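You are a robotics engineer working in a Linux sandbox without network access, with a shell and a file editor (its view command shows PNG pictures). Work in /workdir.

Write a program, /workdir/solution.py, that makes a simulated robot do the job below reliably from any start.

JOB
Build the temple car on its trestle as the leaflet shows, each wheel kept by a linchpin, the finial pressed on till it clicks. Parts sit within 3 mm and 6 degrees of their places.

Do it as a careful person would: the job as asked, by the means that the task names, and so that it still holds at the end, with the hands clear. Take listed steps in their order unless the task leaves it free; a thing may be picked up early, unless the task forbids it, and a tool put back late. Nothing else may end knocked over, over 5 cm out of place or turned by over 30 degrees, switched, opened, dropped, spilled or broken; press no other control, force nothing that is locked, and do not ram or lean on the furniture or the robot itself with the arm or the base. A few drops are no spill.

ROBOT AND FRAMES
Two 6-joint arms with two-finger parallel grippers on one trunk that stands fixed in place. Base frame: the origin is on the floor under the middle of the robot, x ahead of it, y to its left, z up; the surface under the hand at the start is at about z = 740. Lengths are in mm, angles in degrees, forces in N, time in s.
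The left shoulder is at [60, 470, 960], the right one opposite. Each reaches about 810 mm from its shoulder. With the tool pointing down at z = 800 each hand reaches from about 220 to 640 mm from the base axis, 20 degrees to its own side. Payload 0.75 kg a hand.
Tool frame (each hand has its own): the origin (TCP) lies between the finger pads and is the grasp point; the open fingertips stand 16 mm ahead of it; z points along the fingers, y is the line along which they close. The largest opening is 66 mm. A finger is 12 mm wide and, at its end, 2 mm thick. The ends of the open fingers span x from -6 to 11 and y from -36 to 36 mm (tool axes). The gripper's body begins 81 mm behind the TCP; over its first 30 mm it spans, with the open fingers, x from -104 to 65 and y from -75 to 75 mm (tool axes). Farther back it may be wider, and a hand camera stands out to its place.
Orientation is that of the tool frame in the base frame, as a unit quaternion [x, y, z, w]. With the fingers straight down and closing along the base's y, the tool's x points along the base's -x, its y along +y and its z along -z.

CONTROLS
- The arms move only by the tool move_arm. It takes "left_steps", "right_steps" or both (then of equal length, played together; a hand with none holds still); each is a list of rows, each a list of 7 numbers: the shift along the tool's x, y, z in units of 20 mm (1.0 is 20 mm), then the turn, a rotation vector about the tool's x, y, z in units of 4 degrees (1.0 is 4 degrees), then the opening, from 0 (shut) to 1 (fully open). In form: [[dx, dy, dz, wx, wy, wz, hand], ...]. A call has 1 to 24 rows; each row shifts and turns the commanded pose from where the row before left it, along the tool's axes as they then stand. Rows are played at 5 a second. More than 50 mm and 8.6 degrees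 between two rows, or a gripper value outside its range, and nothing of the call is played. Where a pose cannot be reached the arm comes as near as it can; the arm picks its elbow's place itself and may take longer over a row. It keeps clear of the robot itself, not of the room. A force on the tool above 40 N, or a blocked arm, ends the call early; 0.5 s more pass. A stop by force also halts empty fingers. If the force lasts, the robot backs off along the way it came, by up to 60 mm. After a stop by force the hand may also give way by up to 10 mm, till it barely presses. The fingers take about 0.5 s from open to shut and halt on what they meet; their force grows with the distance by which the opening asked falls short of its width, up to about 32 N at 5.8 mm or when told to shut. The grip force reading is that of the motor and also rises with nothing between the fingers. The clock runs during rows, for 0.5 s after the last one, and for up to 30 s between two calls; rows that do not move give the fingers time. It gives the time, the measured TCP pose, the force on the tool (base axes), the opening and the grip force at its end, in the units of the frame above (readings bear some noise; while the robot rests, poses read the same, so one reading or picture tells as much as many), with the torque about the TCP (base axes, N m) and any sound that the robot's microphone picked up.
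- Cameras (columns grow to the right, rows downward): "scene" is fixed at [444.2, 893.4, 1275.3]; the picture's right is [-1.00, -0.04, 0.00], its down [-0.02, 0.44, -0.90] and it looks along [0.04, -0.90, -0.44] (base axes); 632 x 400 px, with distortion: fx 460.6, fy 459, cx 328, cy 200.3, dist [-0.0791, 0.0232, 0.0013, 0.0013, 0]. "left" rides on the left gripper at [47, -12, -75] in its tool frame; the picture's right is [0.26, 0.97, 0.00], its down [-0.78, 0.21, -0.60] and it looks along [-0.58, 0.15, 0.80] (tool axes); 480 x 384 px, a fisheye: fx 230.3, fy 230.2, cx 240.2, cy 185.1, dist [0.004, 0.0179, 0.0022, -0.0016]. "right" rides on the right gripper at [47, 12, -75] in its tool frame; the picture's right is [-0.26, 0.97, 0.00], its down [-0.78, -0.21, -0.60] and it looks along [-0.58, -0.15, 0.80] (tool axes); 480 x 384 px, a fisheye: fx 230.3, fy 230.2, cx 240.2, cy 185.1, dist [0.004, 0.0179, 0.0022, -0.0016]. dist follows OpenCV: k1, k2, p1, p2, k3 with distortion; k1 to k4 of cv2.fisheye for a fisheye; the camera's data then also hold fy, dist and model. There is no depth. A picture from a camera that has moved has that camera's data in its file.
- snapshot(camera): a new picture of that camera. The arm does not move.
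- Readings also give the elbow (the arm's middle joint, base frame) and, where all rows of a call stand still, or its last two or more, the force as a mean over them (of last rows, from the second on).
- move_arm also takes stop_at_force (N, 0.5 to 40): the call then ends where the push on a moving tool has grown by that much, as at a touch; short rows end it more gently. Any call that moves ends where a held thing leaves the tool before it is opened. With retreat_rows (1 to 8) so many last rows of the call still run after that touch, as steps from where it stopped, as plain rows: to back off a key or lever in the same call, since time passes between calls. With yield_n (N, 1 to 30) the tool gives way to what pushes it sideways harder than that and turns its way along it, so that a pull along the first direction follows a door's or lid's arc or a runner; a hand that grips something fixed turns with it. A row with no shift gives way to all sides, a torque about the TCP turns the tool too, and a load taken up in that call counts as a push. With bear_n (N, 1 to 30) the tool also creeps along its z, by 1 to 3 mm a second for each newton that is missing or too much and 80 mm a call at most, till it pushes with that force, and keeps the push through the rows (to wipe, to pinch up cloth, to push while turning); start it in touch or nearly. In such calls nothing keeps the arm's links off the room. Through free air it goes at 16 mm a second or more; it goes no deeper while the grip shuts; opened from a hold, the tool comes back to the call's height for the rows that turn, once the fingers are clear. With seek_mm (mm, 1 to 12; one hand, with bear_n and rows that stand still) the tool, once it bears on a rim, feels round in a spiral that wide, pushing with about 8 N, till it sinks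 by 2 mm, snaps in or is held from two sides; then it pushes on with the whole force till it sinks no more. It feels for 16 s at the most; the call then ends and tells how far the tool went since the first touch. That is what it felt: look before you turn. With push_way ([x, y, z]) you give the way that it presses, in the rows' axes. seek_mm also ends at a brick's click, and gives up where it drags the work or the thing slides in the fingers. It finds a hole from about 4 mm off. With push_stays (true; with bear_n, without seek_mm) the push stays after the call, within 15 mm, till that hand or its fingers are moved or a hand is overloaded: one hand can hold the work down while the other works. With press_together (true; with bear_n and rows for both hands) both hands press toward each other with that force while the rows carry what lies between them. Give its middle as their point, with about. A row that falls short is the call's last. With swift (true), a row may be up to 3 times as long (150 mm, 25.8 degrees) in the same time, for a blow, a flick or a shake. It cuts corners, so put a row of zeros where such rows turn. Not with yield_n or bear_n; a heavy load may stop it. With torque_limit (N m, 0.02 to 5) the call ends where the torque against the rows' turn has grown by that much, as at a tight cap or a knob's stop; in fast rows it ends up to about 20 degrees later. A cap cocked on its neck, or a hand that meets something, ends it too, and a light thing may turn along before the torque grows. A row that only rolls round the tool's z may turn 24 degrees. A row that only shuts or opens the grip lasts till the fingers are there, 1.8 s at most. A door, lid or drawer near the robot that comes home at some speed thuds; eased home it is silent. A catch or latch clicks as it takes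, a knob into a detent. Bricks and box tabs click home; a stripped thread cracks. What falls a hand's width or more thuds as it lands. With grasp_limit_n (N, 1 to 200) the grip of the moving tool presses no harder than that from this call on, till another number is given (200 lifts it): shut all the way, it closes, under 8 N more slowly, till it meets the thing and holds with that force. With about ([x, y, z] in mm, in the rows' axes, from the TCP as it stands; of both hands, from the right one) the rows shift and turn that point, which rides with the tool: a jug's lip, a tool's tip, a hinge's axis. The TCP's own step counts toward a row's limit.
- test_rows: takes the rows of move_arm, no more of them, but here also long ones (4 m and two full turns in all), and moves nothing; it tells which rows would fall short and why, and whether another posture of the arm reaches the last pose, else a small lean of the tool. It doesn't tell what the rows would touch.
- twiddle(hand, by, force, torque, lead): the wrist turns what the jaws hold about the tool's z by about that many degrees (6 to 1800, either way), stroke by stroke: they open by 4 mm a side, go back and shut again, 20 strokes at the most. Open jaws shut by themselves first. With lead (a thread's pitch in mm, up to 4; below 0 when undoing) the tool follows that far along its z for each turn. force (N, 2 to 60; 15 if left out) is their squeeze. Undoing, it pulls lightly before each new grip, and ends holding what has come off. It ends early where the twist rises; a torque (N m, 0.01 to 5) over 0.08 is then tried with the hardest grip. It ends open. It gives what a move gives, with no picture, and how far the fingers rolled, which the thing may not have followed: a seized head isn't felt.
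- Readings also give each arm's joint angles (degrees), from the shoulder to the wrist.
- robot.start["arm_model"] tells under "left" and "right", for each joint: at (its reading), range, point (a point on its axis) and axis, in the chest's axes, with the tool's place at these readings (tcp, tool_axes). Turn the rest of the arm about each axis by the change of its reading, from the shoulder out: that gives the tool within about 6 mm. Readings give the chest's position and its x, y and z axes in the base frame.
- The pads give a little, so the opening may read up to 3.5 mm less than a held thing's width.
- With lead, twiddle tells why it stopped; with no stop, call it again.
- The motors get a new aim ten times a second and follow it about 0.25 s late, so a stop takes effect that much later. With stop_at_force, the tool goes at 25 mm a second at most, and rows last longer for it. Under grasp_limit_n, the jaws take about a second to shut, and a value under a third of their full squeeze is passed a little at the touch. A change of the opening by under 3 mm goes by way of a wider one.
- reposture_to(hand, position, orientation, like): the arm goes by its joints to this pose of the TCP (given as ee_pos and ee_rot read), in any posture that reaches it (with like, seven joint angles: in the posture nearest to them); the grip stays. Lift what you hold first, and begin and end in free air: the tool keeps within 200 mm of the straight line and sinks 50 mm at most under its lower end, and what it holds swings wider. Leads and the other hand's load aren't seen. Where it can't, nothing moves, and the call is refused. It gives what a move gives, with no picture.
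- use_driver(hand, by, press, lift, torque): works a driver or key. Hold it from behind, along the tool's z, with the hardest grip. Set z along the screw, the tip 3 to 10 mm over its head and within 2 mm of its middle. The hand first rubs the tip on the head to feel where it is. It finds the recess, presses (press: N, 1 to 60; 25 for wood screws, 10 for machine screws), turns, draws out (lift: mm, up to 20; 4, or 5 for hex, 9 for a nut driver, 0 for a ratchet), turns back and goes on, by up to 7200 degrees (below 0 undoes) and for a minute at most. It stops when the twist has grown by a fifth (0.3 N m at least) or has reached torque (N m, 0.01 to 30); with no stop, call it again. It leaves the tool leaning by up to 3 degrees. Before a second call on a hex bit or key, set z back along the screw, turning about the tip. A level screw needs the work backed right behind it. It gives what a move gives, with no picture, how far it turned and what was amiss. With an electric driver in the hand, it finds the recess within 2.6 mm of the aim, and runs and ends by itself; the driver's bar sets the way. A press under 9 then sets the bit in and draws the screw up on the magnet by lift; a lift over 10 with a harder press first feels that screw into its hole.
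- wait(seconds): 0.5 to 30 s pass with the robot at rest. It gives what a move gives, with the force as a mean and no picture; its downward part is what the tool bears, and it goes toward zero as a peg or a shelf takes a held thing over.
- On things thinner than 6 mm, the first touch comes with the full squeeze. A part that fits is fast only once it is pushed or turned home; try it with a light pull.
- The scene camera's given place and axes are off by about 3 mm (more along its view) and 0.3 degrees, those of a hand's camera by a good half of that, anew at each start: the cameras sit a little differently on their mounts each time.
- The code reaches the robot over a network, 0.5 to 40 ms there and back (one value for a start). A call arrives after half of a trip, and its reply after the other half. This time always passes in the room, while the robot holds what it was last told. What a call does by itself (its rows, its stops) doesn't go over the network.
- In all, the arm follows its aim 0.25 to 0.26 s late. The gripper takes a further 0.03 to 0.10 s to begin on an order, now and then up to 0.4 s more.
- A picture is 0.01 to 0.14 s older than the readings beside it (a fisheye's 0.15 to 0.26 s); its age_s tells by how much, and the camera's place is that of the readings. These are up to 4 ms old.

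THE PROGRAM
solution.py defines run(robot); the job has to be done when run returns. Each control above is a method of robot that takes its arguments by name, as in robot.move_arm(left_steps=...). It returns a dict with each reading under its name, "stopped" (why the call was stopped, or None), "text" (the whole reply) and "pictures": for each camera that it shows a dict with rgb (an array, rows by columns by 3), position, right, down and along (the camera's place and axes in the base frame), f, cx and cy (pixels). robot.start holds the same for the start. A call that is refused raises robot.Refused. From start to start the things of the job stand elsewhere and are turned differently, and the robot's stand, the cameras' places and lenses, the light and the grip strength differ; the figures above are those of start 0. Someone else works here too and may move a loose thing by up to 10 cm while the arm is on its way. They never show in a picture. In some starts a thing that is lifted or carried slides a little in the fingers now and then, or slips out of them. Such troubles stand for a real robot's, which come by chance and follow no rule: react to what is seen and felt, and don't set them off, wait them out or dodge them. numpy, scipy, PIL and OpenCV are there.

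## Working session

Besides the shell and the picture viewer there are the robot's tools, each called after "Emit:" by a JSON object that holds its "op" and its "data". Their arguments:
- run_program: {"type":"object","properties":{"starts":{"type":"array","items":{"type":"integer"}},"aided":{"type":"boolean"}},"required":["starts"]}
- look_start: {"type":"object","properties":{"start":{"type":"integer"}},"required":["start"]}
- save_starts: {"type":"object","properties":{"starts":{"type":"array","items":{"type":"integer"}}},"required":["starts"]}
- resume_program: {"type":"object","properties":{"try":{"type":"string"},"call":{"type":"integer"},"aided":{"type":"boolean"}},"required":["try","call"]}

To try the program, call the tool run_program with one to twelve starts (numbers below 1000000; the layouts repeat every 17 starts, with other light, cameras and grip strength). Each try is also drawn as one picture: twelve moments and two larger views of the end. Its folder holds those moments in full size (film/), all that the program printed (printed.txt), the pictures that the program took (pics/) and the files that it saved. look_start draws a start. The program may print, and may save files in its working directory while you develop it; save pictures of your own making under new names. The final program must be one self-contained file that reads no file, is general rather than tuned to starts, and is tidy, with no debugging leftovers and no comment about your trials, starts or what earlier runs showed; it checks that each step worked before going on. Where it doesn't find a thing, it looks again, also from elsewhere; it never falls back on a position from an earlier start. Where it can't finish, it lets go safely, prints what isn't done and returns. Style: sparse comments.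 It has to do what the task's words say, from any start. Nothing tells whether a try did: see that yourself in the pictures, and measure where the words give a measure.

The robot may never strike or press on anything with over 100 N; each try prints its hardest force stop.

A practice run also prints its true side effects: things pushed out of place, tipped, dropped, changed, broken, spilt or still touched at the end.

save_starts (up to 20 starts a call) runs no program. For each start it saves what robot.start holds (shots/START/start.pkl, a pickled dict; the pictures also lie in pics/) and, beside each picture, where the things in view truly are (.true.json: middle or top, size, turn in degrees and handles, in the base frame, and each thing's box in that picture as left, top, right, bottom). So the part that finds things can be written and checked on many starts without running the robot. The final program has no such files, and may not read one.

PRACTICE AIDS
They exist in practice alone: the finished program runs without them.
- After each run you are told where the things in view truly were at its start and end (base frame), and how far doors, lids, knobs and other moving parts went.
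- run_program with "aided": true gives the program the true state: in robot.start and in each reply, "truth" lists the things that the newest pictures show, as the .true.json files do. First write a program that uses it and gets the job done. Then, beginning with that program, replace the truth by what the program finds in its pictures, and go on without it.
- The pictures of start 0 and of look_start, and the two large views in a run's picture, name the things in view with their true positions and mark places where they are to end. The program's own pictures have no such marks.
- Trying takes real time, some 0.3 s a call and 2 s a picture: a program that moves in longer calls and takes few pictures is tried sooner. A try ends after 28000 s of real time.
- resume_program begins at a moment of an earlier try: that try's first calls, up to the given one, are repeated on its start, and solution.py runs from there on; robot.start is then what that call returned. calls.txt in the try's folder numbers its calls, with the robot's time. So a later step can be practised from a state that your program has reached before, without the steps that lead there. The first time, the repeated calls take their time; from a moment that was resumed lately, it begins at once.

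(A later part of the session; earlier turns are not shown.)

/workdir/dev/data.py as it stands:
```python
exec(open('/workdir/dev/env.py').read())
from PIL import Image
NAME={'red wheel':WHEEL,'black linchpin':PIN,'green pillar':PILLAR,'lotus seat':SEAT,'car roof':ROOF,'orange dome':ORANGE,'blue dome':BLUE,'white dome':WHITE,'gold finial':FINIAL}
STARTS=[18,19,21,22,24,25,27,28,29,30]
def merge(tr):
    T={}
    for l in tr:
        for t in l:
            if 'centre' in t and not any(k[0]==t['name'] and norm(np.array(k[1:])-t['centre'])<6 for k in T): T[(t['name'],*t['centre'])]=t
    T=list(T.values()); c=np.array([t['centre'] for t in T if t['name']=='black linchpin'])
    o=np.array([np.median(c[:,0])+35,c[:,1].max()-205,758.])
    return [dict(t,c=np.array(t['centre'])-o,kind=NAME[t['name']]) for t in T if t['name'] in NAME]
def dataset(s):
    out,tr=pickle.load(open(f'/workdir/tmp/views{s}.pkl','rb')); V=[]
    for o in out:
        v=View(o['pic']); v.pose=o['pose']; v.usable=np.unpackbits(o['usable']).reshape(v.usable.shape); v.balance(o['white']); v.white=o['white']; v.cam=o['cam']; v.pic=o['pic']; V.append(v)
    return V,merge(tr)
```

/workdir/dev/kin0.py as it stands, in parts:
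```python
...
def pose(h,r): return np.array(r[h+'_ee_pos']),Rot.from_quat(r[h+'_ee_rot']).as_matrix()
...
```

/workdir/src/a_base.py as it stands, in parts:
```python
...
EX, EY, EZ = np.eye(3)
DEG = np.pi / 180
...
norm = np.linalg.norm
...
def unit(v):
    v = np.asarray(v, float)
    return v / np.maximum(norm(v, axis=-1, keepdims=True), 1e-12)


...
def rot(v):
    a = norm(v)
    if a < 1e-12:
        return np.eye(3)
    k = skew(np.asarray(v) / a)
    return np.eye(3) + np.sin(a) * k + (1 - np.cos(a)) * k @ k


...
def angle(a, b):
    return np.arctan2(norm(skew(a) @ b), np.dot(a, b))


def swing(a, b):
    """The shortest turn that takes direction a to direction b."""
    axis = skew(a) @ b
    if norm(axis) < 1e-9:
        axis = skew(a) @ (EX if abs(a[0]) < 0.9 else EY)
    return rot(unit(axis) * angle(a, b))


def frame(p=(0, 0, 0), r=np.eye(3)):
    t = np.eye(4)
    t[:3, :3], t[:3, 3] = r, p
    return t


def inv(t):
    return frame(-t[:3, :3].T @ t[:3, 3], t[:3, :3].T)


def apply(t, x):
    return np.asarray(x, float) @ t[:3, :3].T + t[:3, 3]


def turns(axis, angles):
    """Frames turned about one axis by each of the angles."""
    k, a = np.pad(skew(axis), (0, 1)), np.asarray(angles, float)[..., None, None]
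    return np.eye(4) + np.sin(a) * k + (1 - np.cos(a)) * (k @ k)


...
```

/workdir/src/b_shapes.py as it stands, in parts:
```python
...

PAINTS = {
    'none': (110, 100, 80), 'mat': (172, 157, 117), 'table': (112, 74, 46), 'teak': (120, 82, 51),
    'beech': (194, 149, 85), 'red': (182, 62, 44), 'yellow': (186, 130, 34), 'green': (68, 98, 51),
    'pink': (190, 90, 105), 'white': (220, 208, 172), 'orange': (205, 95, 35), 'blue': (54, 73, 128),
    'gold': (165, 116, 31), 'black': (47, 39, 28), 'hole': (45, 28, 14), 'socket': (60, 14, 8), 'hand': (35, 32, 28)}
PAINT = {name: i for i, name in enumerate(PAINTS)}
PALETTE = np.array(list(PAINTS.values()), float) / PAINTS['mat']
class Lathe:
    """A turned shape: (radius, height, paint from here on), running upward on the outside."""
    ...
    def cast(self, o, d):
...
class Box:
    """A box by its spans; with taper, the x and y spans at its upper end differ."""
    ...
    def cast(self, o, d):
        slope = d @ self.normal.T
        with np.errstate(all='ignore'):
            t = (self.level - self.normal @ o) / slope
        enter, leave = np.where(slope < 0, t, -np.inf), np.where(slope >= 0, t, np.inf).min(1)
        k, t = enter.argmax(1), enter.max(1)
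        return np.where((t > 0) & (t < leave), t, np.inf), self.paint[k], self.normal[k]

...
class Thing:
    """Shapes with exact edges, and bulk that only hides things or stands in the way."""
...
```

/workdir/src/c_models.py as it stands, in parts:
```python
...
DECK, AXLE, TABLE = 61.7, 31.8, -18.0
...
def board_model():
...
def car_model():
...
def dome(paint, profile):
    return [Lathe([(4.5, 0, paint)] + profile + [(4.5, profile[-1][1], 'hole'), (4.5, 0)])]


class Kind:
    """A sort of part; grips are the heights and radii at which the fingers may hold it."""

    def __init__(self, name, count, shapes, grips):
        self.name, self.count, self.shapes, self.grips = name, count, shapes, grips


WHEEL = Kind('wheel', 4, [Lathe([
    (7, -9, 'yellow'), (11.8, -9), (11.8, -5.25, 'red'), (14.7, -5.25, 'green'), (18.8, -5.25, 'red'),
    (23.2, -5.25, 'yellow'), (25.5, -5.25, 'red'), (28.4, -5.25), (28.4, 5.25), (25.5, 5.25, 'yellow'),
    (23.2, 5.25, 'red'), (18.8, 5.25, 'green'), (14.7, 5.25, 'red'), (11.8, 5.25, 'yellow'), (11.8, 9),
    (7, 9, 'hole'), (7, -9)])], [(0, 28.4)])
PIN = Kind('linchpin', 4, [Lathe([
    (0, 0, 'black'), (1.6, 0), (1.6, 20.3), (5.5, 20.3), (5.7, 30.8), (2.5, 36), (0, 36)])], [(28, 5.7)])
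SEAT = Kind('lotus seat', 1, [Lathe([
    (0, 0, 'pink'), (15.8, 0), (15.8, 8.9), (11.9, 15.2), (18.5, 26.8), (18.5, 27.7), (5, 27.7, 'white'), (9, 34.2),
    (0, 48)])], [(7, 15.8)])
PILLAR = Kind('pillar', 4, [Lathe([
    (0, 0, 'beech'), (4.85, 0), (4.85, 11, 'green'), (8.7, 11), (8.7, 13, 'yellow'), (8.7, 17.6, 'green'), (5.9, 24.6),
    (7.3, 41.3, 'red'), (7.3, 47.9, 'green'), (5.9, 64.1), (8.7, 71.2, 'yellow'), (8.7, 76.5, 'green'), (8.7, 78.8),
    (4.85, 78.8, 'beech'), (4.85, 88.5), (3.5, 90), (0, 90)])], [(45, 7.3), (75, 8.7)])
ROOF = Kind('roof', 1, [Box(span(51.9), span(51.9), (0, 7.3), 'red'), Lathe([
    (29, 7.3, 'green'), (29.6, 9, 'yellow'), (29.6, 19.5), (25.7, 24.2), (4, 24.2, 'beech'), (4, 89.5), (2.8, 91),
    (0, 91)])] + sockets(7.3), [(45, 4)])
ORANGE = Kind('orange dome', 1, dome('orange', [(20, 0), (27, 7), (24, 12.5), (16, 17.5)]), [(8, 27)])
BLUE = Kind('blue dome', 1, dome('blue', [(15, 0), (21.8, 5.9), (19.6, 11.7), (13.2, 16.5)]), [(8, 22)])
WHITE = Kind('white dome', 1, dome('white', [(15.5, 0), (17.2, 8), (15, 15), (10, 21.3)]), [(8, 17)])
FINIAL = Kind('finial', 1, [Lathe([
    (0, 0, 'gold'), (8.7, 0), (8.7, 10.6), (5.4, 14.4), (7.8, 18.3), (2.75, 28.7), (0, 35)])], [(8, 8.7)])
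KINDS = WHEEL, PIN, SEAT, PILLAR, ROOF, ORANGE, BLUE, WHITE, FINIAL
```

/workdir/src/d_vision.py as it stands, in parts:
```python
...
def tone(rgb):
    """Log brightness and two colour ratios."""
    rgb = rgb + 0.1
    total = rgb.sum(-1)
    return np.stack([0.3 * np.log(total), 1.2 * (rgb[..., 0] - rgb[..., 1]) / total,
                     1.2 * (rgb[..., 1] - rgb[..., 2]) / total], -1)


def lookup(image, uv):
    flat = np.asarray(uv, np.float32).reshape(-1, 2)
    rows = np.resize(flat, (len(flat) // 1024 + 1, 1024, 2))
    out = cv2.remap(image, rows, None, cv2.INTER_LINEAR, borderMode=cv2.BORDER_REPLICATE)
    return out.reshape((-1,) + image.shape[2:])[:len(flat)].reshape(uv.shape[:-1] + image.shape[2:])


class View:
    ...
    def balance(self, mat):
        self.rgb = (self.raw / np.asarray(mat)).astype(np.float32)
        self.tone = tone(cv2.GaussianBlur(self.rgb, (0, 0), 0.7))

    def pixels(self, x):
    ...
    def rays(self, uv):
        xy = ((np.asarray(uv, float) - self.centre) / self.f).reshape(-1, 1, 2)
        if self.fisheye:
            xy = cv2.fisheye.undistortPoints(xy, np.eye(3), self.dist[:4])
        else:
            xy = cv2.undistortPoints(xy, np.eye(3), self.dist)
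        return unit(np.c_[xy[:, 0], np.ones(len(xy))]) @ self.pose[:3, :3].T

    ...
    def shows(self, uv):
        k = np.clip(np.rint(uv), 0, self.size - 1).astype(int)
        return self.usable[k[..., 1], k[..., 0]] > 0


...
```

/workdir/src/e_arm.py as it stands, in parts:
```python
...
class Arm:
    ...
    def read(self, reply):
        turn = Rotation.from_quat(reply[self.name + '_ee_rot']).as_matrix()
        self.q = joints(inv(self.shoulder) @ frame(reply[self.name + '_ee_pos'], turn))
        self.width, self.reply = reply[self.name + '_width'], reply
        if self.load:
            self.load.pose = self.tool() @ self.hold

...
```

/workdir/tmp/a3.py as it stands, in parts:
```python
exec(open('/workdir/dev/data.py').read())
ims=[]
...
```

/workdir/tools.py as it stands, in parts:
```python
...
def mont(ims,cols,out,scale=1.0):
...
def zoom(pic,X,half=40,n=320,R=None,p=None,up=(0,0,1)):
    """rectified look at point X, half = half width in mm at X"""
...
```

View /workdir/tmp/a.png

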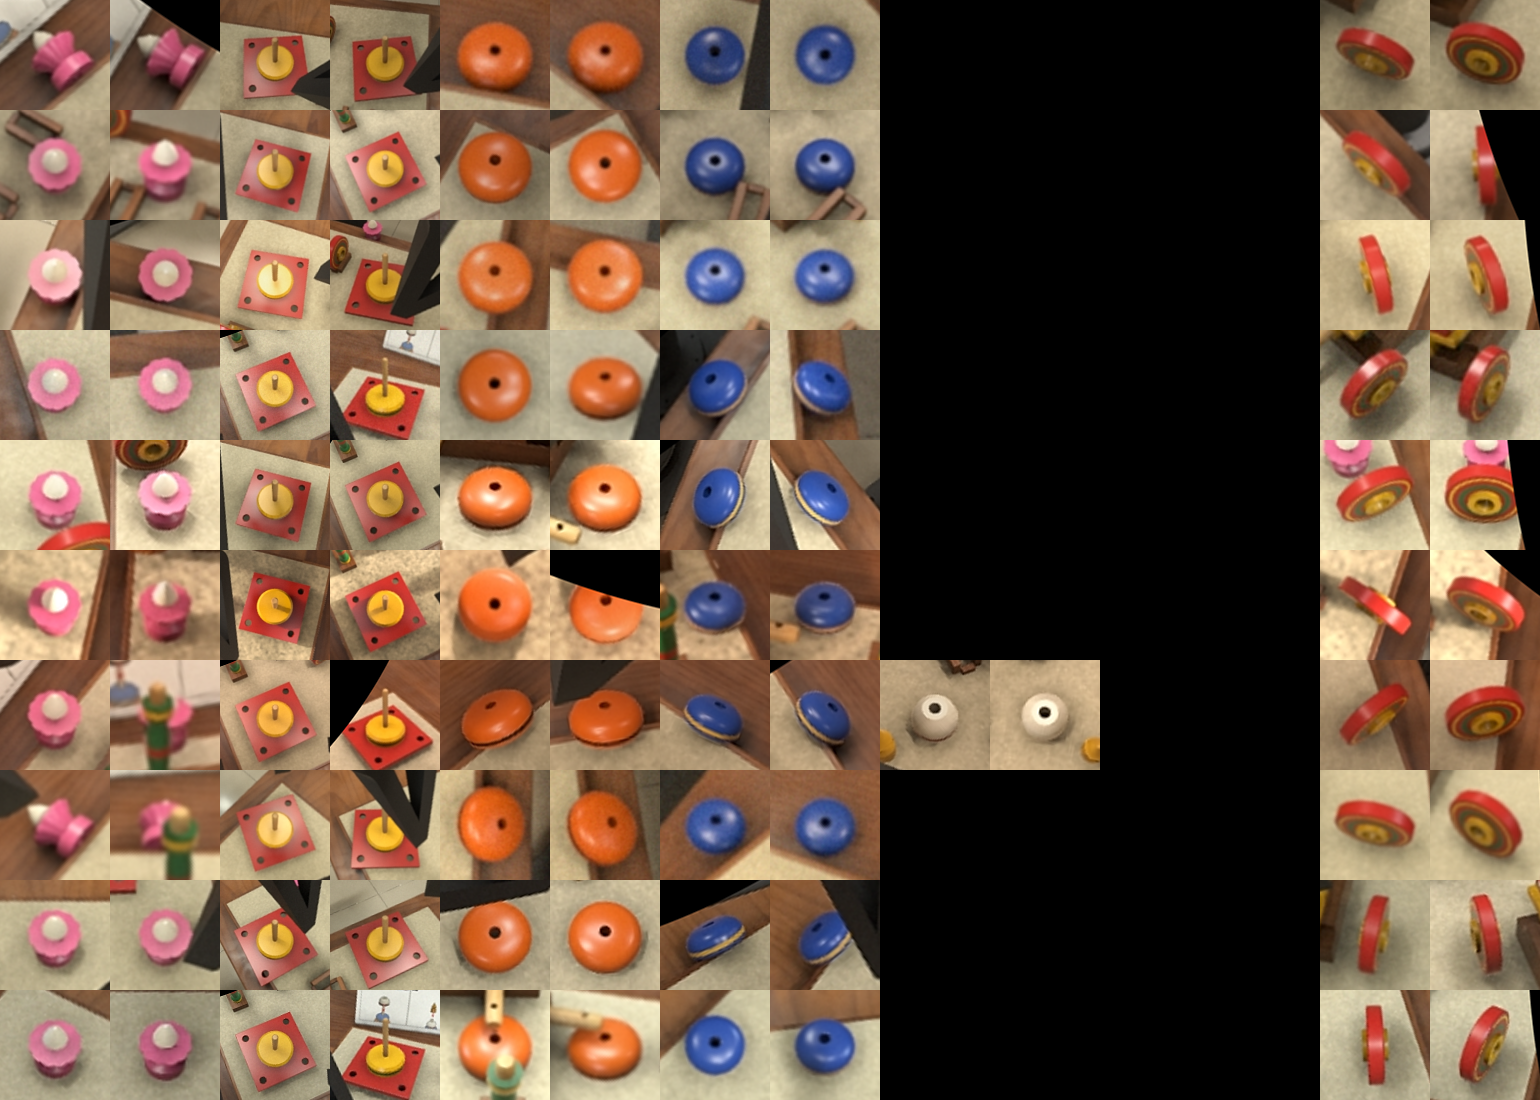

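```bash
cd /workdir && cat > tmp/a4.py <<'E'
exec(open('/workdir/dev/data.py').read())
S={}
for s in STARTS:
    V,T=dataset(s); th=[board_model(),car_model()]
    for t in T:
        K=t['kind']
        if t['tilt']: continue
        R=rot(EZ*t['yaw']*DEG)
        th.append(Thing(K.shapes,pose=frame(t['c'],R@swing(EZ,EX)) if K is WHEEL else frame(t['c']-EZ*t['size'][2]/2,R)))
    for v in V:
        y,x=np.indices((192,240))*2+.5
        far,p,n,wh=cast(th,v.pose[:3,3],v.rays(np.dstack([x,y]))); p=p.reshape(x.shape); im=cv2.resize(v.rgb,(240,192),interpolation=cv2.INTER_AREA)
        X=v.pose[:3,3]+np.minimum(far,1e4)[:,None]*v.rays(np.dstack([x,y])); ok=((far<380)&(X[:,0]<170)&(X[:,0]>-215)).reshape(x.shape)&(v.usable[::2,::2]>0)
        for name,i in PAINT.items():
            m=cv2.erode(np.uint8((p==i)&ok),np.ones((3,3)))>0
            c=im[m]; S.setdefault(name,[]).append(c[np.random.permutation(len(c))[:80]])
ims=[]
for name,c in S.items():
    c=np.vstack(c)
    if len(c)<5: continue
    t=tone(c); o=np.argsort(t[:,0]); f=lambda a,b:(np.median(c[o[int(a*len(o)):int(b*len(o))]],0)*PAINTS['mat']).round()
    print(name,len(c),f(0,.1),f(.2,.4),f(.4,.7),f(.9,1),PAINTS[name])
    for a,b in((1,2),(1,0)):
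        im=np.full((200,200,3),255,np.uint8); im[:,70]=im[130 if b else 70]=200
        for q,col in zip(t,c): cv2.circle(im,(int(70+q[a]*180),int(130-q[b]*250) if b else int(70-q[b]*150+30)),1,tuple(map(int,np.clip(col*PAINTS['mat'],0,255))),-1)
        cv2.putText(im,name,(2,12),0,.45,(0,0,0)); im[-1]=im[:,-1]=0; ims.append(im)
mont(ims,8,'tmp/a.png')
E
python tmp/a4.py
```

```text
mat 9306 [114. 102.  73.] [153. 139. 103.] [166. 152. 112.] [189. 173. 130.] (172, 157, 117)
table 8451 [62. 41. 25.] [88. 59. 37.] [106.  72.  46.] [138.  99.  71.] (112, 74, 46)
teak 9470 [50. 31. 15.] [82. 55. 33.] [110.  76.  48.] [148. 108.  76.] (120, 82, 51)
beech 3643 [104.  75.  36.] [144. 111.  64.] [169. 134.  79.] [206. 172. 110.] (194, 149, 85)
red 8331 [105.  31.  20.] [152.  48.  37.] [175.  58.  46.] [190. 107.  91.] (182, 62, 44)
yellow 4131 [93. 62. 10.] [148. 108.  25.] [178. 136.  35.] [207. 170.  81.] (186, 130, 34)
green 3176 [31. 47. 22.] [38. 60. 30.] [42. 67. 34.] [ 59. 102.  52.] (68, 98, 51)
pink 1465 [96. 43. 48.] [159.  77.  90.] [181.  91. 107.] [200. 125. 133.] (190, 90, 105)
white 625 [126. 115.  88.] [169. 156. 123.] [182. 170. 137.] [214. 206. 168.] (220, 208, 172)
orange 1733 [159.  70.  22.] [189.  89.  32.] [193.  99.  44.] [216. 142. 100.] (205, 95, 35)
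blue 1454 [36. 48. 83.] [ 45.  63. 109.] [ 55.  73. 119.] [106. 116. 148.] (54, 73, 128)
black 1019 [28. 21. 14.] [34. 28. 20.] [40. 34. 25.] [97. 91. 78.] (47, 39, 28)
hole 171 [6. 3. 0.] [13.  7.  1.] [23. 11.  2.] [82. 58. 22.] (45, 28, 14)
socket 259 [15.  6.  2.] [40. 27. 18.] [53. 46. 33.] [89. 76. 56.] (60, 14, 8)
```

View /workdir/tmp/a.png

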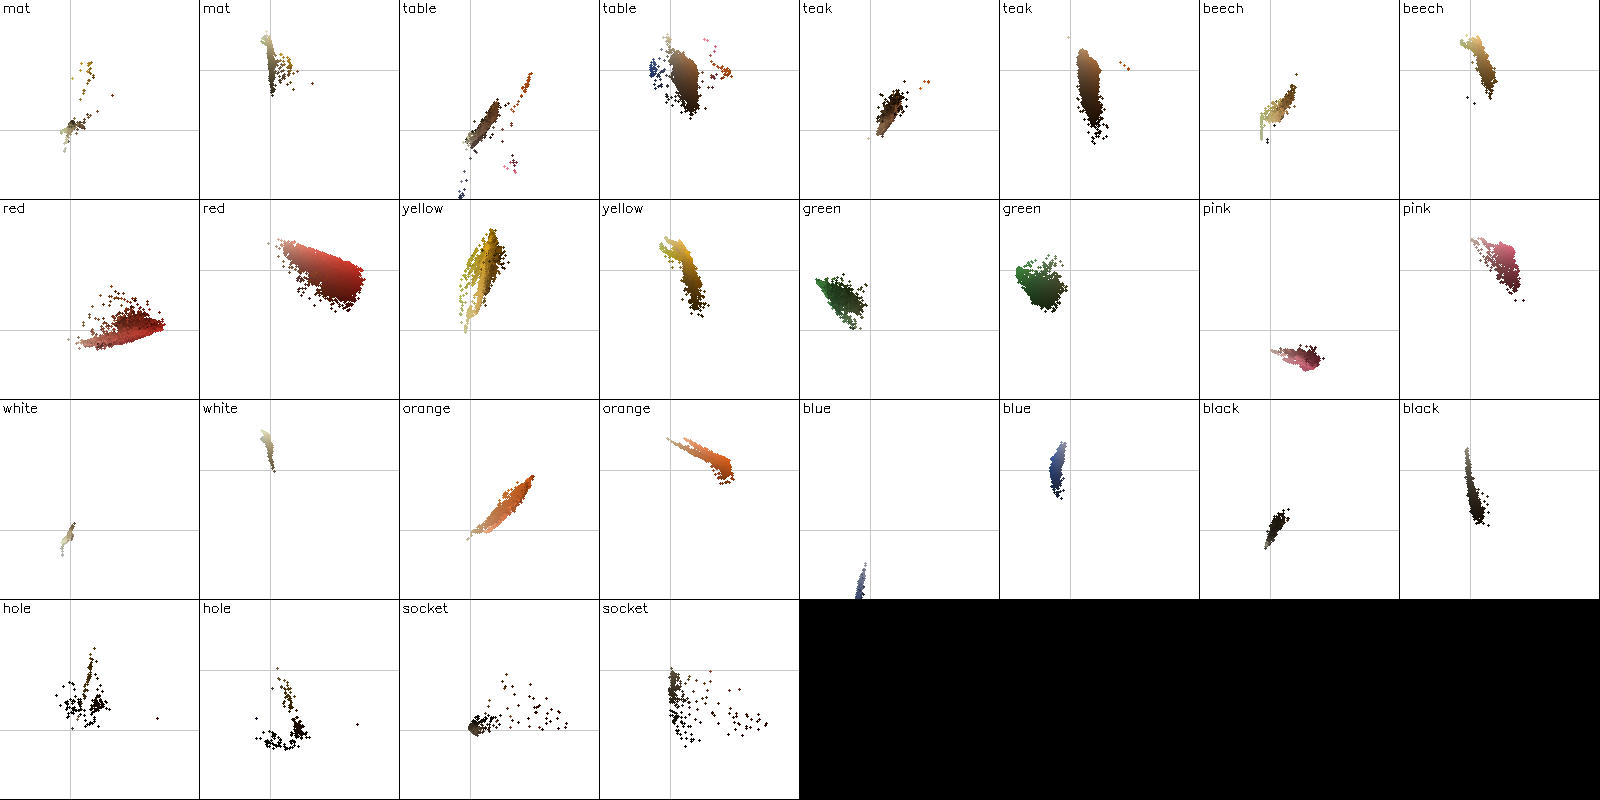

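```bash
cd /workdir && python - <<'E'
s=open('src/c_models.py').read()
a=s.index('class Kind:'); b=s.index('WHEEL = ')
s=s[:a]+'''class Kind:
    """A sort of part: the heights and radii at which it may be gripped, and the tilts in which it can rest."""

    def __init__(self, name, count, shapes, grips, rests):
        self.name, self.count, self.shapes, self.grips, self.rests = name, count, shapes, grips, rests
        corners = np.vstack([apply(shape.at, shape.corners) for shape in shapes])
        self.low, self.high = corners[:, 2].min(), corners[:, 2].max()
        self.middle, self.radius = EZ * (self.low + self.high) / 2, corners[:, 0].max()
        self.size = norm(corners - self.middle, axis=1).max()
        rng, found = np.random.default_rng(0), []
        for eye in 1000 * unit(rng.normal(size=(60, 3))):
            rays = unit(self.middle + self.size * rng.uniform(-1, 1, (500, 3)) - eye)
            far, paint, normal, _ = cast([Thing(shapes)], eye, rays)
            found.append(np.c_[eye + np.minimum(far, 1e4)[:, None] * rays, normal, paint][paint > 0])
        found = np.vstack(found)
        gaps, order = np.full(len(found), np.inf), [0]
        for _ in range(299):
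            gaps = np.minimum(gaps, norm(found[:, :3] - found[order[-1], :3], axis=1))
            order.append(gaps.argmax())
        self.skin, self.normals, self.paints = found[order, :3], found[order, 3:6], found[order, 6].astype(int)
        self.balls = np.c_[self.skin - self.normals, np.full(len(order), 1.0)][:90]


class Part(Thing):
    def __init__(self, kind, pose=None):
        super().__init__(kind.shapes, pose=pose)
        self.kind, self.goal = kind, None

    @property
    def middle(self):
        return apply(self.pose, self.kind.middle)


'''+s[b:]
s=s.replace("[(0, 28.4)])","[(0, 28.4)], (90, 0))").replace("[(28, 5.7)])","[(28, 5.7)], (0, 82))").replace("[(7, 15.8)])","[(7, 15.8)], (0, 86))").replace("(75, 8.7)])","(75, 8.7)], (0, 90))").replace("[(45, 4)])","[(45, 4)], (0, 122))").replace("[(8, 27)])","[(8, 27)], (0, 180))").replace("[(8, 22)])","[(8, 22)], (0, 180))").replace("[(8, 17)])","[(8, 17)], (0, 180))").replace("[(8, 8.7)])","[(8, 8.7)], (0, 92))")
open('src/c_models.py','w').write(s)
s=open('src/b_shapes.py').read()
a=s.index('PAINTS = {'); b=s.index('PAINT = ')
s=s[:a]+'''PAINTS = {
    'none': (110, 100, 80), 'mat': (172, 157, 117), 'table': (112, 72, 43), 'teak': (120, 80, 48),
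    'beech': (190, 146, 82), 'red': (182, 52, 38), 'yellow': (186, 136, 28), 'green': (52, 88, 42),
    'pink': (190, 88, 105), 'white': (208, 198, 162), 'orange': (200, 88, 28), 'blue': (48, 68, 124),
    'gold': (170, 120, 28), 'black': (42, 35, 25), 'hole': (35, 20, 8), 'socket': (50, 30, 20), 'hand': (35, 32, 28)}
'''+s[b:]
open('src/b_shapes.py','w').write(s)
E
cat > src/dd_find.py <<'E'
class Evidence:
    """How much better each paint explains the pixels of a view than what is known to be there."""

    def __init__(self, view):
        self.view = view
        seen = tone(cv2.resize(view.rgb, view.size // 2, interpolation=cv2.INTER_AREA)) / 0.035
        light, glare = np.mgrid[0.35:1.2:9j, 0:0.72:7j].reshape(2, -1, 1)
        looks = tone(np.minimum(np.hypot(PALETTE[:, None] * light, glare * (1, 1.05, 1.2)), view.ceiling)) / 0.035
        odd = (4 * (light - 0.85) ** 2 + 3 * glare ** 2).ravel()
        cost = np.array([(cdist(seen.reshape(-1, 3), look, 'sqeuclidean') / 2 + odd).min(1) for look in looks])
        for alike in (('mat', 'white'), ('black', 'hole', 'socket', 'hand')):
            alike = [PAINT[name] for name in alike]
            cost[alike] = cost[alike].min(0)
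        cost[PAINT['none']] = 0
        self.cost = np.minimum(cost, 4.5).astype(np.float32).reshape((-1,) + seen.shape[:2])
        v, u = np.indices(seen.shape[:2]) * 2 + 0.5
        self.rays = view.rays(np.dstack([u, v]))
        self.known, self.depth = np.full(u.shape, 4, np.float32), np.full(u.shape, 1e4, np.float32)

    def explain(self, things):
        far, paint = (a.reshape(self.depth.shape) for a in cast(things, self.view.pose[:3, 3], self.rays)[:2])
        paint[far > np.where(self.depth < 1e4, self.depth, np.inf)] = -1
        self.depth = np.minimum(self.depth, far).astype(np.float32)
        for p in np.unique(paint[paint >= 0]):
            near = cv2.dilate(np.uint8(paint == p), None) > 0
            self.known[near] = np.minimum(self.known[near], self.cost[p][near])
        return self

    def odds(self, x, paints):
        """The odds for the paints at the points x, and whether the view shows these points."""
        uv = self.view.pixels(x)
        half = (uv - 0.5) / 2
        shown = self.view.shows(uv) & (lookup(self.depth, half) > norm(x - self.view.pose[:3, 3], axis=-1) - 6)
        odds = np.zeros(shown.shape)
        for p in np.unique(paints):
            odds[..., paints == p] = lookup(np.clip(self.known - self.cost[p], -2, 2) / 2, half[..., paints == p, :])
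        return odds * shown, shown

    def rate(self, kind, poses, count=None):
        """Summed odds and visible area of a part in each of the poses."""
        turn = poses[:, :3, :3].swapaxes(1, 2)
        x = kind.skin[:count] @ turn + poses[:, None, :3, 3]
        to = self.view.pose[:3, 3] - x
        area = np.maximum((kind.normals[:count] @ turn * to).sum(2), 0) * 250 / np.maximum((to * to).sum(2), 150 ** 2)
        odds, shown = self.odds(x, kind.paints[:count])
        return 4 * np.array([(area * odds).mean(1), (area * shown).mean(1)])


def resting(kind, spots, turn):
    """Poses with these turns in which a part lies on the spots."""
    poses = turn.copy()
    poses[:, :3, 3] = spots - turn[:, :3, :3] @ kind.middle * (1, 1, 0)
    poses[:, 2, 3] -= (turn[:, 2, :3] @ kind.skin.T).min(1)
    return poses


def likely_spots(kind, evidence, ground):
    """Spots on a grid of the ground over which the views show the paints of a part, the best first."""
    votes, seen = np.zeros((2,) + ground.shape[:2])
    top = resting(kind, np.zeros(3), turns(EY, [kind.rests[0] * DEG]))[0]
    up = kind.normals @ top[2, :3] > 0.1
    paints = np.flatnonzero(np.bincount(kind.paints) > 8)
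    heights = [np.median(np.r_[apply(top, kind.skin)[up & (kind.paints == p), 2], kind.high]) for p in paints]
    for e in evidence:
        odds, shown = e.odds(ground[:, :, None] + np.outer(np.minimum(heights, 30), EZ), paints)
        weight = (300 / norm(ground - e.view.pose[:3, 3], axis=2)) ** 2
        votes, seen = votes + weight * odds.max(2).clip(-0.2), seen + weight * shown.mean(2)
    score = cv2.GaussianBlur(votes / (seen + 0.6), (0, 0), 0.08 * kind.radius + 0.4)
    peaks = (score == cv2.dilate(score, np.ones((9, 9)))) & (score > 0.02)
    return ground[peaks][np.argsort(-score[peaks])]


def likely_pose(kind, evidence, spot, tilt):
    """Searches the poses near a spot and a resting tilt for the one that the colours favour."""
    rng, count = np.random.default_rng(0), 500
    spin = rng.uniform(0, 2 * np.pi, (2, count))
    lean = tilt * DEG + rng.normal(0, 18 * DEG, count) * rng.integers(0, 2, count)
    turn = turns(EZ, spin[0]) @ turns(EY, lean) @ turns(EZ, spin[1] if kind is ROOF else -spin[0])
    poses = resting(kind, spot + rng.normal(size=(count, 3)) * (4 + 0.15 * kind.radius) * (1, 1, 0.6), turn)
    centre = frame(kind.middle)
    for scale in (4, 3, 2, 1.4, 1, 0):
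        score = sum(e.rate(kind, poses, 100 if scale > 2 else None)[0] for e in evidence)
        score -= 0.02 * len(evidence) * np.abs(np.arccos(poses[:, 2, 2].clip(-1, 1)) - tilt * DEG)
        best = poses[np.argsort(-score)[:8]]
        poses, noise = np.repeat(best @ centre, 15, 0), rng.normal(0, scale, (120, 6))
        poses[:, :3, 3] += 0.6 * noise[:, :3]
        poses[:, :3, :3] = Rotation.from_rotvec(noise[:, 3:] * 0.9 / kind.size).as_matrix() @ poses[:, :3, :3]
        poses = np.concatenate([best, poses @ inv(centre)])
    return best[0]


E
python - <<'E'
s=open('/workdir/src/d_vision.py').read()
s=s.replace("        self.rgb = (self.raw / np.asarray(mat)).astype(np.float32)\n","        self.rgb, self.ceiling = (self.raw / np.asarray(mat)).astype(np.float32), 255 / np.asarray(mat)\n")
open('/workdir/src/d_vision.py','w').write(s)
E
cat > tmp/a5.py <<'E'
exec(open('/workdir/dev/data.py').read())
ims=[]
for s in map(int,sys.argv[1:]):
    V,T=dataset(s); leaf=Thing([], [Box((172, 500), (-220, 430), (TABLE, 290), 'none', taper=((270, 500), (-220, 430)))]); th=[board_model(),car_model()]
    t0=time.time(); E=[Evidence(v).explain(th+[leaf]) for v in V]; print(s,'ev',time.time()-t0)
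    g=np.stack(np.meshgrid(np.arange(-256,200,4.),np.arange(-540,541,4.),0,indexing='ij'),-1)[:,:,0]
    eye=1e5*EZ; r=unit(g.reshape(-1,3)-eye); g[...,2]=(1e5+cast(th[:1],eye,r)[0]*r[:,2]).reshape(g.shape[:2])
    P=[Part(K,frame((x,y*sg,3))) for K,x,ys in((PIN,-35,(160,205)),(PILLAR,55,(155,210))) for y in ys for sg in(1,-1)]
    for e in E: e.explain(P)
    for K in (ROOF,ORANGE,BLUE,SEAT,WHEEL,WHEEL,WHEEL,WHEEL,FINIAL,WHITE):
        t0=time.time(); spots=likely_spots(K,E,g); t1=time.time(); C=[]
        for i,sp in enumerate(spots[:2]):
            EE=sorted([e for e in E if e.view.shows(e.view.pixels(sp+10*EZ))],key=lambda e:norm(e.view.pose[:3,3]-sp))[:4]
            for tl in K.rests:
                p=likely_pose(K,EE,sp,tl); a,b=sum(e.rate(K,p[None]) for e in EE)[:,0]; C.append((a/(len(EE)+1),a/b,i,tl,p,EE))
        c=max(C,key=lambda c:c[0]); part=Part(K,c[4]); P.append(part)
        for e in E: e.explain([part])
        tt=[t for t in T if t['kind'] is K]; t=min(tt,key=lambda t:norm(t['c']-part.middle)) if tt else None
        print(' ',K.name[:6],[f'{c[0]:.2f}/{c[1]:.2f}' for c in C],part.middle-(t['c'] if t else 0),round(angle(part.pose[:3,2],EZ)/DEG),t and t['tilt'],f'{t1-t0:.1f} {time.time()-t1:.1f}')
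        if K in(WHITE,FINIAL):
            for e in (c[5]*4)[:4]: v=e.view; ims.append(zoom(v.pic,part.middle,32,130,v.pose[:3,:3],v.pose[:3,3]))
mont(ims,8,'tmp/a.png')
E
python tmp/a5.py 18 30
```

```text
18 ev 4.48388934135437
  roof ['0.57/0.77', '0.12/0.19', '-0.03/-0.15', '-0.07/-0.71'] [ 0.01  0.16 -1.91] 3 0 0.2 0.5
  orange ['0.68/0.90', '0.60/0.89', '0.00/nan', '0.00/nan'] [-0.64 -0.68  0.77] 12 0 0.1 0.4
  blue d ['0.73/0.88', '0.69/0.90', '0.00/nan', '0.00/nan'] [-0.24  0.04 -0.17] 7 0 0.1 0.5
  lotus  ['0.29/0.54', '0.26/0.59', '-0.09/-0.35', '-0.16/-0.50'] [-7.26  1.23  4.66] 22 86 0.1 0.5
  wheel ['0.12/0.25', '0.04/0.12', '0.19/0.35', '-0.04/-0.07'] [-0.56  0.11  1.82] 92 0 0.2 0.5
  wheel ['0.12/0.25', '0.04/0.12', '0.13/0.27', '0.01/0.02'] [0.25 0.22 1.05] 90 0 0.2 0.5
  wheel ['0.12/0.25', '0.04/0.12', '0.11/0.23', '-0.17/-0.29'] [ 0.01 -0.64  2.59] 86 0 0.2 0.5
  wheel ['0.11/0.23', '-0.17/-0.29', '0.00/nan', '0.00/nan'] [ 1.07 -0.72  1.45] 88 0 0.2 0.5
  finial ['0.44/0.86', '0.36/0.76', '0.12/0.28', '0.11/0.24'] [ -21.36 -312.25   18.67] 2 None 0.1 0.5
  white  ['0.15/0.42', '0.17/0.44', '0.20/0.37', '0.21/0.37'] [-199.32 -105.05    9.38] 170 None 0.1 0.5
30 ev 4.076143980026245
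  roof ['0.47/0.77', '0.10/0.23', '-0.17/-0.44', '-0.05/-0.67'] [-0.46 -0.18 -0.64] 1 0 0.2 0.5
  orange ['0.51/0.83', '0.45/0.86', '-0.26/-0.56', '-0.20/-0.55'] [-1.38 -0.    2.  ] 11 0 0.1 0.5
  blue d ['0.60/0.89', '0.56/0.87', '-0.23/-0.61', '-0.19/-0.50'] [-0.16 -0.51  0.95] 3 0 0.1 0.5
  lotus  ['0.38/0.65', '0.27/0.53', '-0.18/-0.48', '-0.16/-0.57'] [0.21 0.35 1.6 ] 2 0 0.1 0.5
  wheel ['0.12/0.23', '-0.01/-0.03', '0.11/0.22', '-0.02/-0.04'] [0.32 1.26 0.66] 91 0 0.2 0.5
  wheel ['0.11/0.22', '-0.02/-0.04', '0.15/0.36', '-0.03/-0.06'] [-0.12 -0.16  0.12] 90 0 0.2 0.5
  wheel ['0.11/0.22', '-0.02/-0.04', '0.10/0.24', '0.00/nan'] [-0.34  0.35  2.04] 90 0 0.2 0.5
  wheel ['0.10/0.24', '0.00/nan', '-0.17/-0.81', '-0.24/-0.78'] [-0.49 -0.58  3.61] 91 0 0.2 0.5
  finial ['0.56/0.94', '0.46/0.82', '0.09/0.26', '0.08/0.28'] [ -60.53 -247.57   18.49] 5 None 0.0 0.5
  white  ['0.21/0.45', '0.23/0.49', '0.05/0.18', '0.07/0.18'] [163.5  427.4  -14.91] 159 None 0.1 0.5/workdir/tmp/a5.py:15: RuntimeWarning: invalid value encountered in scalar divide
  p=likely_pose(K,EE,sp,tl); a,b=sum(e.rate(K,p[None]) for e in EE)[:,0]; C.append((a/(len(EE)+1),a/b,i,tl,p,EE))
```

```bash
cd /workdir && python - <<'E'
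s=open('src/c_models.py').read()
s=s.replace("return [Lathe([(4.5, 0, paint)] + profile + [(4.5, profile[-1][1], 'hole'), (4.5, 0)])]","return [Lathe([(0, 0, 'hole'), (4.5, 0, paint)] + profile + [(4.5, profile[-1][1], 'hole'), (0, profile[-1][1])])]")
s=s.replace("        self.balls = np.c_","        self.weights = np.bincount(self.paints)[self.paints] ** -0.5\n        self.weights /= self.weights.mean()\n        self.balls = np.c_")
open('src/c_models.py','w').write(s)
s=open('src/dd_find.py').read()
s=s.replace("np.minimum(cost, 4.5)","np.minimum(cost, 5)")
s=s.replace("        odds, shown = self.odds(x, kind.paints[:count])\n","        odds, shown = self.odds(x, kind.paints[:count])\n        area *= kind.weights[:count]\n")
a=s.index("    votes, seen = np.zeros"); b=s.index("    peaks = ")
s=s[:a]+'''    top = resting(kind, np.zeros(3), turns(EY, [kind.rests[0] * DEG]))[0]
    up, score = kind.normals @ top[2, :3] > 0.3, 0
    for p in np.unique(kind.paints[up]):
        patch = apply(top, kind.skin[up & (kind.paints == p)])
        x, votes, seen = ground + np.median(patch[:, 2]) * EZ, 0, 0.6
        for e in evidence:
            odds, shown = e.odds(x[:, :, None], np.array([p]))
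            weight = (300 / norm(x - e.view.pose[:3, 3], axis=2)) ** 2
            votes, seen = votes + weight * odds[..., 0].clip(-0.5), seen + weight * shown[..., 0]
        score += len(patch) ** 0.25 * cv2.GaussianBlur(votes / seen, (0, 0), 0.15 * patch[:, :2].std() + 0.3)
'''+s[b:]
s=s.replace(" & (score > 0.02)"," & (seen > 1)")
open('src/dd_find.py','w').write(s)
E
(python tmp/a5.py 18 19 21 22 24 25 27 28 29 30 2>/dev/null | grep -v "^  [rob]" | cut -c1-120)
```

```text
18 ev 4.3191001415252686
  lotus  ['0.17/0.31', '0.20/0.49', '-0.02/-0.06', '0.08/0.51'] [1.02 0.15 4.43] 86 86 0.1 0.5
  wheel ['0.00/nan', '0.00/nan', '0.01/0.02', '-0.08/-0.21'] [-0.02 -1.08  3.73] 84 0 0.2 0.5
  wheel ['0.00/nan', '0.00/nan', '0.00/0.01', '-0.03/-0.07'] [0.61 0.32 0.  ] 88 0 0.2 0.5
  wheel ['0.00/nan', '0.00/nan', '0.05/0.09', '-0.06/-0.12'] [-0.08  0.33  0.34] 90 0 0.2 0.5
  wheel ['0.00/nan', '0.00/nan', '-0.01/-0.98', '-0.04/-0.94'] [-83.36  79.03   0.8 ] 90 0 0.1 0.5
  finial ['0.44/0.86', '0.36/0.76', '0.12/0.28', '0.10/0.24'] [ -21.36 -312.25   18.67] 2 None 0.0 0.5
  white  ['0.19/0.31', '0.20/0.34', '0.17/0.51', '0.18/0.51'] [-197.71 -106.21    9.77] 158 None 0.1 0.4
19 ev 3.8968565464019775
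  lotus  ['0.35/0.53', '0.20/0.38', '-0.08/-0.27', '-0.03/-0.14'] [0.66 0.31 3.58] 4 0 0.1 0.3
  wheel ['-0.05/-0.94', '-0.05/-0.95', '0.02/0.03', '-0.09/-0.21'] [ 0.88 -0.87  0.  ] 90 0 0.1 0.4
  wheel ['-0.05/-0.94', '-0.05/-0.95', '0.03/0.05', '0.04/0.41'] [ -6.42  -0.63 -41.61] 3 0 0.1 0.4
  wheel ['-0.05/-0.94', '-0.05/-0.95', '0.03/0.05', '0.04/0.41'] [ -6.42  -0.63 -41.61] 3 0 0.1 0.4
  wheel ['-0.05/-0.94', '-0.05/-0.95', '0.03/0.05', '0.04/0.41'] [ -6.42  -0.63 -41.61] 3 0 0.1 0.4
  finial ['0.57/0.95', '0.54/0.89', '0.11/0.17', '0.11/0.18'] [ -95.99 -245.2    18.71] 3 None 0.0 0.5
  white  ['0.15/0.22', '0.15/0.23', '0.12/0.39', '0.10/0.25'] [ -12.07 -420.49   10.4 ] 3 None 0.1 0.3
21 ev 3.7889485359191895
  lotus  ['0.52/0.73', '0.51/0.72', '-0.07/-0.23', '-0.03/-0.12'] [0.49 0.9  3.15] 3 0 0.1 0.3
  wheel ['0.03/0.23', '0.00/nan', '-0.01/-0.18', '-0.01/-0.24'] [291.03 325.01 -21.47] 115 0 0.1 0.3
  wheel ['-0.00/-0.85', '-0.01/-0.68', '-0.01/-0.09', '0.01/0.13'] [318.35 349.18 -33.53] 35 0 0.1 0.3
  wheel ['-0.00/-0.85', '-0.01/-0.69', '-0.00/-0.82', '-0.01/-0.96'] [290.55 343.81  -3.53] 90 0 0.1 0.3
  wheel ['-0.00/-0.86', '-0.01/-0.60', '-0.00/-0.88', '-0.01/-0.98'] [304.45 360.28 -23.39] 88 0 0.1 0.3
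  finial ['0.53/0.92', '0.43/0.78', '0.24/0.40', '0.24/0.38'] [  -9.55 -362.7    19.2 ] 2 None 0.0 0.5
  white  ['0.18/0.28', '0.19/0.31', '0.16/0.59', '0.17/0.65'] [  66.46 -421.03    8.48] 167 None 0.1 0.3
22 ev 4.063793897628784
  lotus  ['0.35/0.51', '0.16/0.30', '-0.04/-0.09', '-0.05/-0.13'] [0.44 0.12 1.65] 1 0 0.1 0.5
  wheel ['0.05/0.11', '0.02/0.04', '-0.04/-0.08', '-0.09/-0.17'] [ 1.71 -1.3  -0.66] 95 0 0.2 0.5
  wheel ['-0.04/-0.08', '-0.09/-0.17', '-0.04/-0.60', '-0.04/-0.79'] [ -22.92 -236.38   12.42] 80 0 0.1 0.4
  wheel ['-0.04/-0.08', '-0.09/-0.17', '0.02/0.04', '-0.06/-0.95'] [-0.23 -0.97  0.81] 92 0 0.1 0.5
  wheel ['-0.04/-0.08', '-0.09/-0.17', '0.00/nan', '-0.01/-0.97'] [-90.02 -66.95  -2.4 ] 90 0 0.1 0.5
  finial ['0.47/0.93', '0.35/0.62', '0.23/0.37', '0.23/0.34'] [ -46.23 -358.06   17.52] 8 None 0.1 0.5
  white  ['0.29/0.49', '0.31/0.58', '0.12/0.23', '0.15/0.40'] [ 139.3  -206.56  -10.69] 156 None 0.1 0.5
24 ev 4.349429130554199
  lotus  ['0.24/0.37', '0.19/0.44', '-0.11/-0.41', '-0.02/-0.06'] [0.43 0.84 2.24] 3 0 0.1 0.4
  wheel ['0.01/0.02', '-0.07/-0.27', '-0.02/-0.04', '-0.04/-0.08'] [1.56 1.83 2.39] 83 0 0.1 0.5
  wheel ['-0.02/-0.04', '-0.04/-0.08', '0.04/0.06', '-0.09/-0.17'] [ 1.79 -0.31  0.79] 86 0 0.1 0.5
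  wheel ['-0.02/-0.04', '-0.04/-0.08', '-0.06/-0.31', '-0.10/-0.47'] [ 0.24 -3.28  1.99] 81 0 0.1 0.5
  wheel ['-0.06/-0.31', '-0.10/-0.47', '0.00/nan', '-0.01/-0.80'] [121.53 165.1   -4.92] 90 0 0.1 0.5
  finial ['0.57/0.94', '0.45/0.78', '0.11/0.29', '0.12/0.27'] [ -47.75 -308.     17.84] 3 None 0.0 0.5
  white  ['0.18/0.46', '0.19/0.48', '0.16/0.26', '0.18/0.41'] [-248.5   338.97  -15.31] 114 None 0.1 0.4
25 ev 3.9796597957611084
  lotus  ['0.35/0.50', '0.22/0.39', '-0.00/-0.00', '0.04/0.27'] [-0.38  0.11  2.96] 3 0 0.1 0.4
  wheel ['0.01/0.02', '-0.09/-0.28', '0.01/0.02', '-0.08/-0.25'] [-0.31  1.22 -0.99] 94 0 0.1 0.5
  wheel ['0.01/0.02', '-0.08/-0.25', '0.00/nan', '-0.05/-0.88'] [ 1.03  3.45 -0.57] 99 0 0.2 0.5
  wheel ['0.00/nan', '-0.05/-0.88', '-0.09/-0.32', '0.00/nan'] [162.11  40.9   -5.89] 84 0 0.1 0.5
  wheel ['0.00/nan', '-0.05/-0.88', '-0.09/-0.32', '0.00/nan'] [162.11  40.9   -5.89] 84 0 0.2 0.5
  finial ['0.62/0.95', '0.49/0.68', '0.20/0.33', '0.19/0.27'] [   6.79 -265.27   16.05] 4 None 0.0 0.5
  white  ['0.22/0.56', '0.22/0.61', '0.15/0.37', '0.15/0.40'] [ 147.18 -286.32   -7.09] 5 None 0.1 0.4
27 ev 3.596907138824463
  lotus  ['0.27/0.63', '0.24/0.54', '-0.04/-0.41', '-0.03/-0.15'] [0.27 0.35 0.32] 1 0 0.1 0.4
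  wheel ['0.00/0.01', '-0.07/-0.23', '-0.03/-0.06', '-0.10/-0.18'] [-2.27  2.3   2.64] 102 0 0.1 0.5
  wheel ['-0.03/-0.06', '-0.10/-0.18', '-0.01/-0.09', '-0.01/-0.69'] [99.73 35.63  3.33] 90 0 0.1 0.5
  wheel ['-0.03/-0.06', '-0.10/-0.18', '-0.00/-0.08', '-0.01/-0.80'] [99.98 36.11  2.24] 92 0 0.1 0.5
  wheel ['-0.03/-0.06', '-0.10/-0.18', '-0.00/-0.08', '-0.01/-0.80'] [99.98 36.11  2.24] 92 0 0.1 0.5
  finial ['0.59/0.94', '0.58/0.92', '0.29/0.48', '0.32/0.47'] [ -64.63 -300.68   18.54] 8 None 0.0 0.5
  white  ['0.17/0.50', '0.16/0.52', '0.12/0.51', '0.12/0.53'] [-174.84  536.27  -21.53] 57 0 0.1 0.3
28 ev 3.6592185497283936
  lotus  ['0.07/0.17', '0.14/0.52', '-0.11/-0.24', '-0.10/-0.26'] [-17.78  -1.83  -7.58] 100 87 0.1 0.5
  wheel ['-0.04/-0.06', '-0.10/-0.24', '-0.00/-0.00', '-0.22/-0.29'] [ 2.14  2.75 -1.48] 86 0 0.1 0.5
  wheel ['-0.04/-0.06', '-0.10/-0.24', '-0.06/-0.13', '-0.32/-0.51'] [0.14 1.75 6.23] 95 0 0.1 0.5
  wheel ['-0.06/-0.13', '-0.32/-0.51', '0.05/0.11', '0.01/0.11'] [ 2.25  1.13 -0.51] 90 0 0.1 0.5
  wheel ['-0.06/-0.13', '-0.32/-0.51', '-0.09/-0.62', '-0.14/-0.58'] [-0.77 -0.29  3.57] 98 0 0.1 0.5
  finial ['0.48/0.91', '0.47/0.87', '0.09/0.22', '0.08/0.20'] [  -1.49 -386.1    18.87] 2 None 0.0 0.5
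  white  ['0.18/0.43', '0.18/0.45', '0.18/0.39', '0.17/0.40'] [-248.68  341.27   -9.04] 74 None 0.1 0.5
29 ev 3.6647098064422607
  lotus  ['0.30/0.50', '0.18/0.40', '-0.02/-0.04', '-0.04/-0.12'] [0.56 0.03 0.59] 1 0 0.1 0.4
  wheel ['0.00/nan', '0.00/nan', '0.01/0.01', '0.01/0.09'] [ -9.21   2.04 -41.49] 4 0 0.1 0.3
  wheel ['0.00/nan', '0.00/nan', '0.01/0.01', '0.01/0.09'] [ -9.21   2.04 -41.49] 4 0 0.1 0.3
  wheel ['0.00/nan', '0.00/nan', '0.01/0.01', '0.01/0.09'] [ -9.21   2.04 -41.49] 4 0 0.1 0.3
  wheel ['0.00/nan', '0.00/nan', '0.01/0.01', '0.01/0.09'] [ -9.21   2.04 -41.49] 4 0 0.1 0.3
  finial ['0.62/0.96', '0.51/0.83', '0.19/0.31', '0.17/0.27'] [  41.06 -242.97   19.21] 0 None 0.0 0.5
  white  ['0.26/0.50', '0.23/0.45', '0.17/0.36', '0.16/0.39'] [-214.   -290.95    0.21] 47 None 0.1 0.5
30 ev 3.263808012008667
  lotus  ['0.31/0.53', '0.21/0.43', '-0.01/-0.06', '0.03/0.19'] [0.24 0.31 1.17] 2 0 0.1 0.5
  wheel ['0.00/0.01', '-0.10/-0.23', '0.00/nan', '0.00/nan'] [1.08 2.5  1.47] 94 0 0.1 0.3
  wheel ['0.00/nan', '0.00/nan', '0.00/0.00', '-0.14/-0.34'] [0.4  0.94 0.74] 89 0 0.1 0.3
  wheel ['0.00/nan', '0.00/nan', '0.04/0.09', '-0.12/-0.24'] [0.09 0.   1.58] 89 0 0.1 0.3
  wheel ['0.00/nan', '0.00/nan', '-0.10/-0.60', '-0.17/-0.62'] [-101.91 -251.14   -5.9 ] 90 0 0.1 0.3
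  finial ['0.56/0.94', '0.46/0.82', '0.09/0.29', '0.08/0.29'] [ -60.53 -247.57   18.49] 5 None 0.0 0.4
  white  ['0.20/0.39', '0.19/0.35', '0.11/0.27', '0.10/0.23'] [163.96 428.45 -10.73] 25 None 0.1 0.5
```

```bash
cd /workdir && cat > tmp/a6.py <<'E'
exec(open('/workdir/dev/data.py').read())
ims=[]
leaf=Thing([], [Box((172, 500), (-220, 430), (TABLE, 290), 'none', taper=((270, 500), (-220, 430)))]); th=[board_model(),car_model()]
for s,i in((18,11),(30,11),(27,10)):
    V,T=dataset(s); e=Evidence(V[i]).explain(th+[leaf]); ims.append(V[i].raw[::-1,::-1])
    for ps in(('red','green','yellow'),('white','hole','gold')):
        im=np.dstack([np.clip(e.known-e.cost[PAINT[p]],-2,2)*63+127 for p in ps]).astype(np.uint8)
        ims.append((cv2.resize(im,None,fx=2,fy=2,interpolation=0)*V[i].usable[...,None])[::-1,::-1])
mont([i[100:] for i in ims],3,'tmp/a.png')
E
python tmp/a6.py
```

```text
(no output)
```

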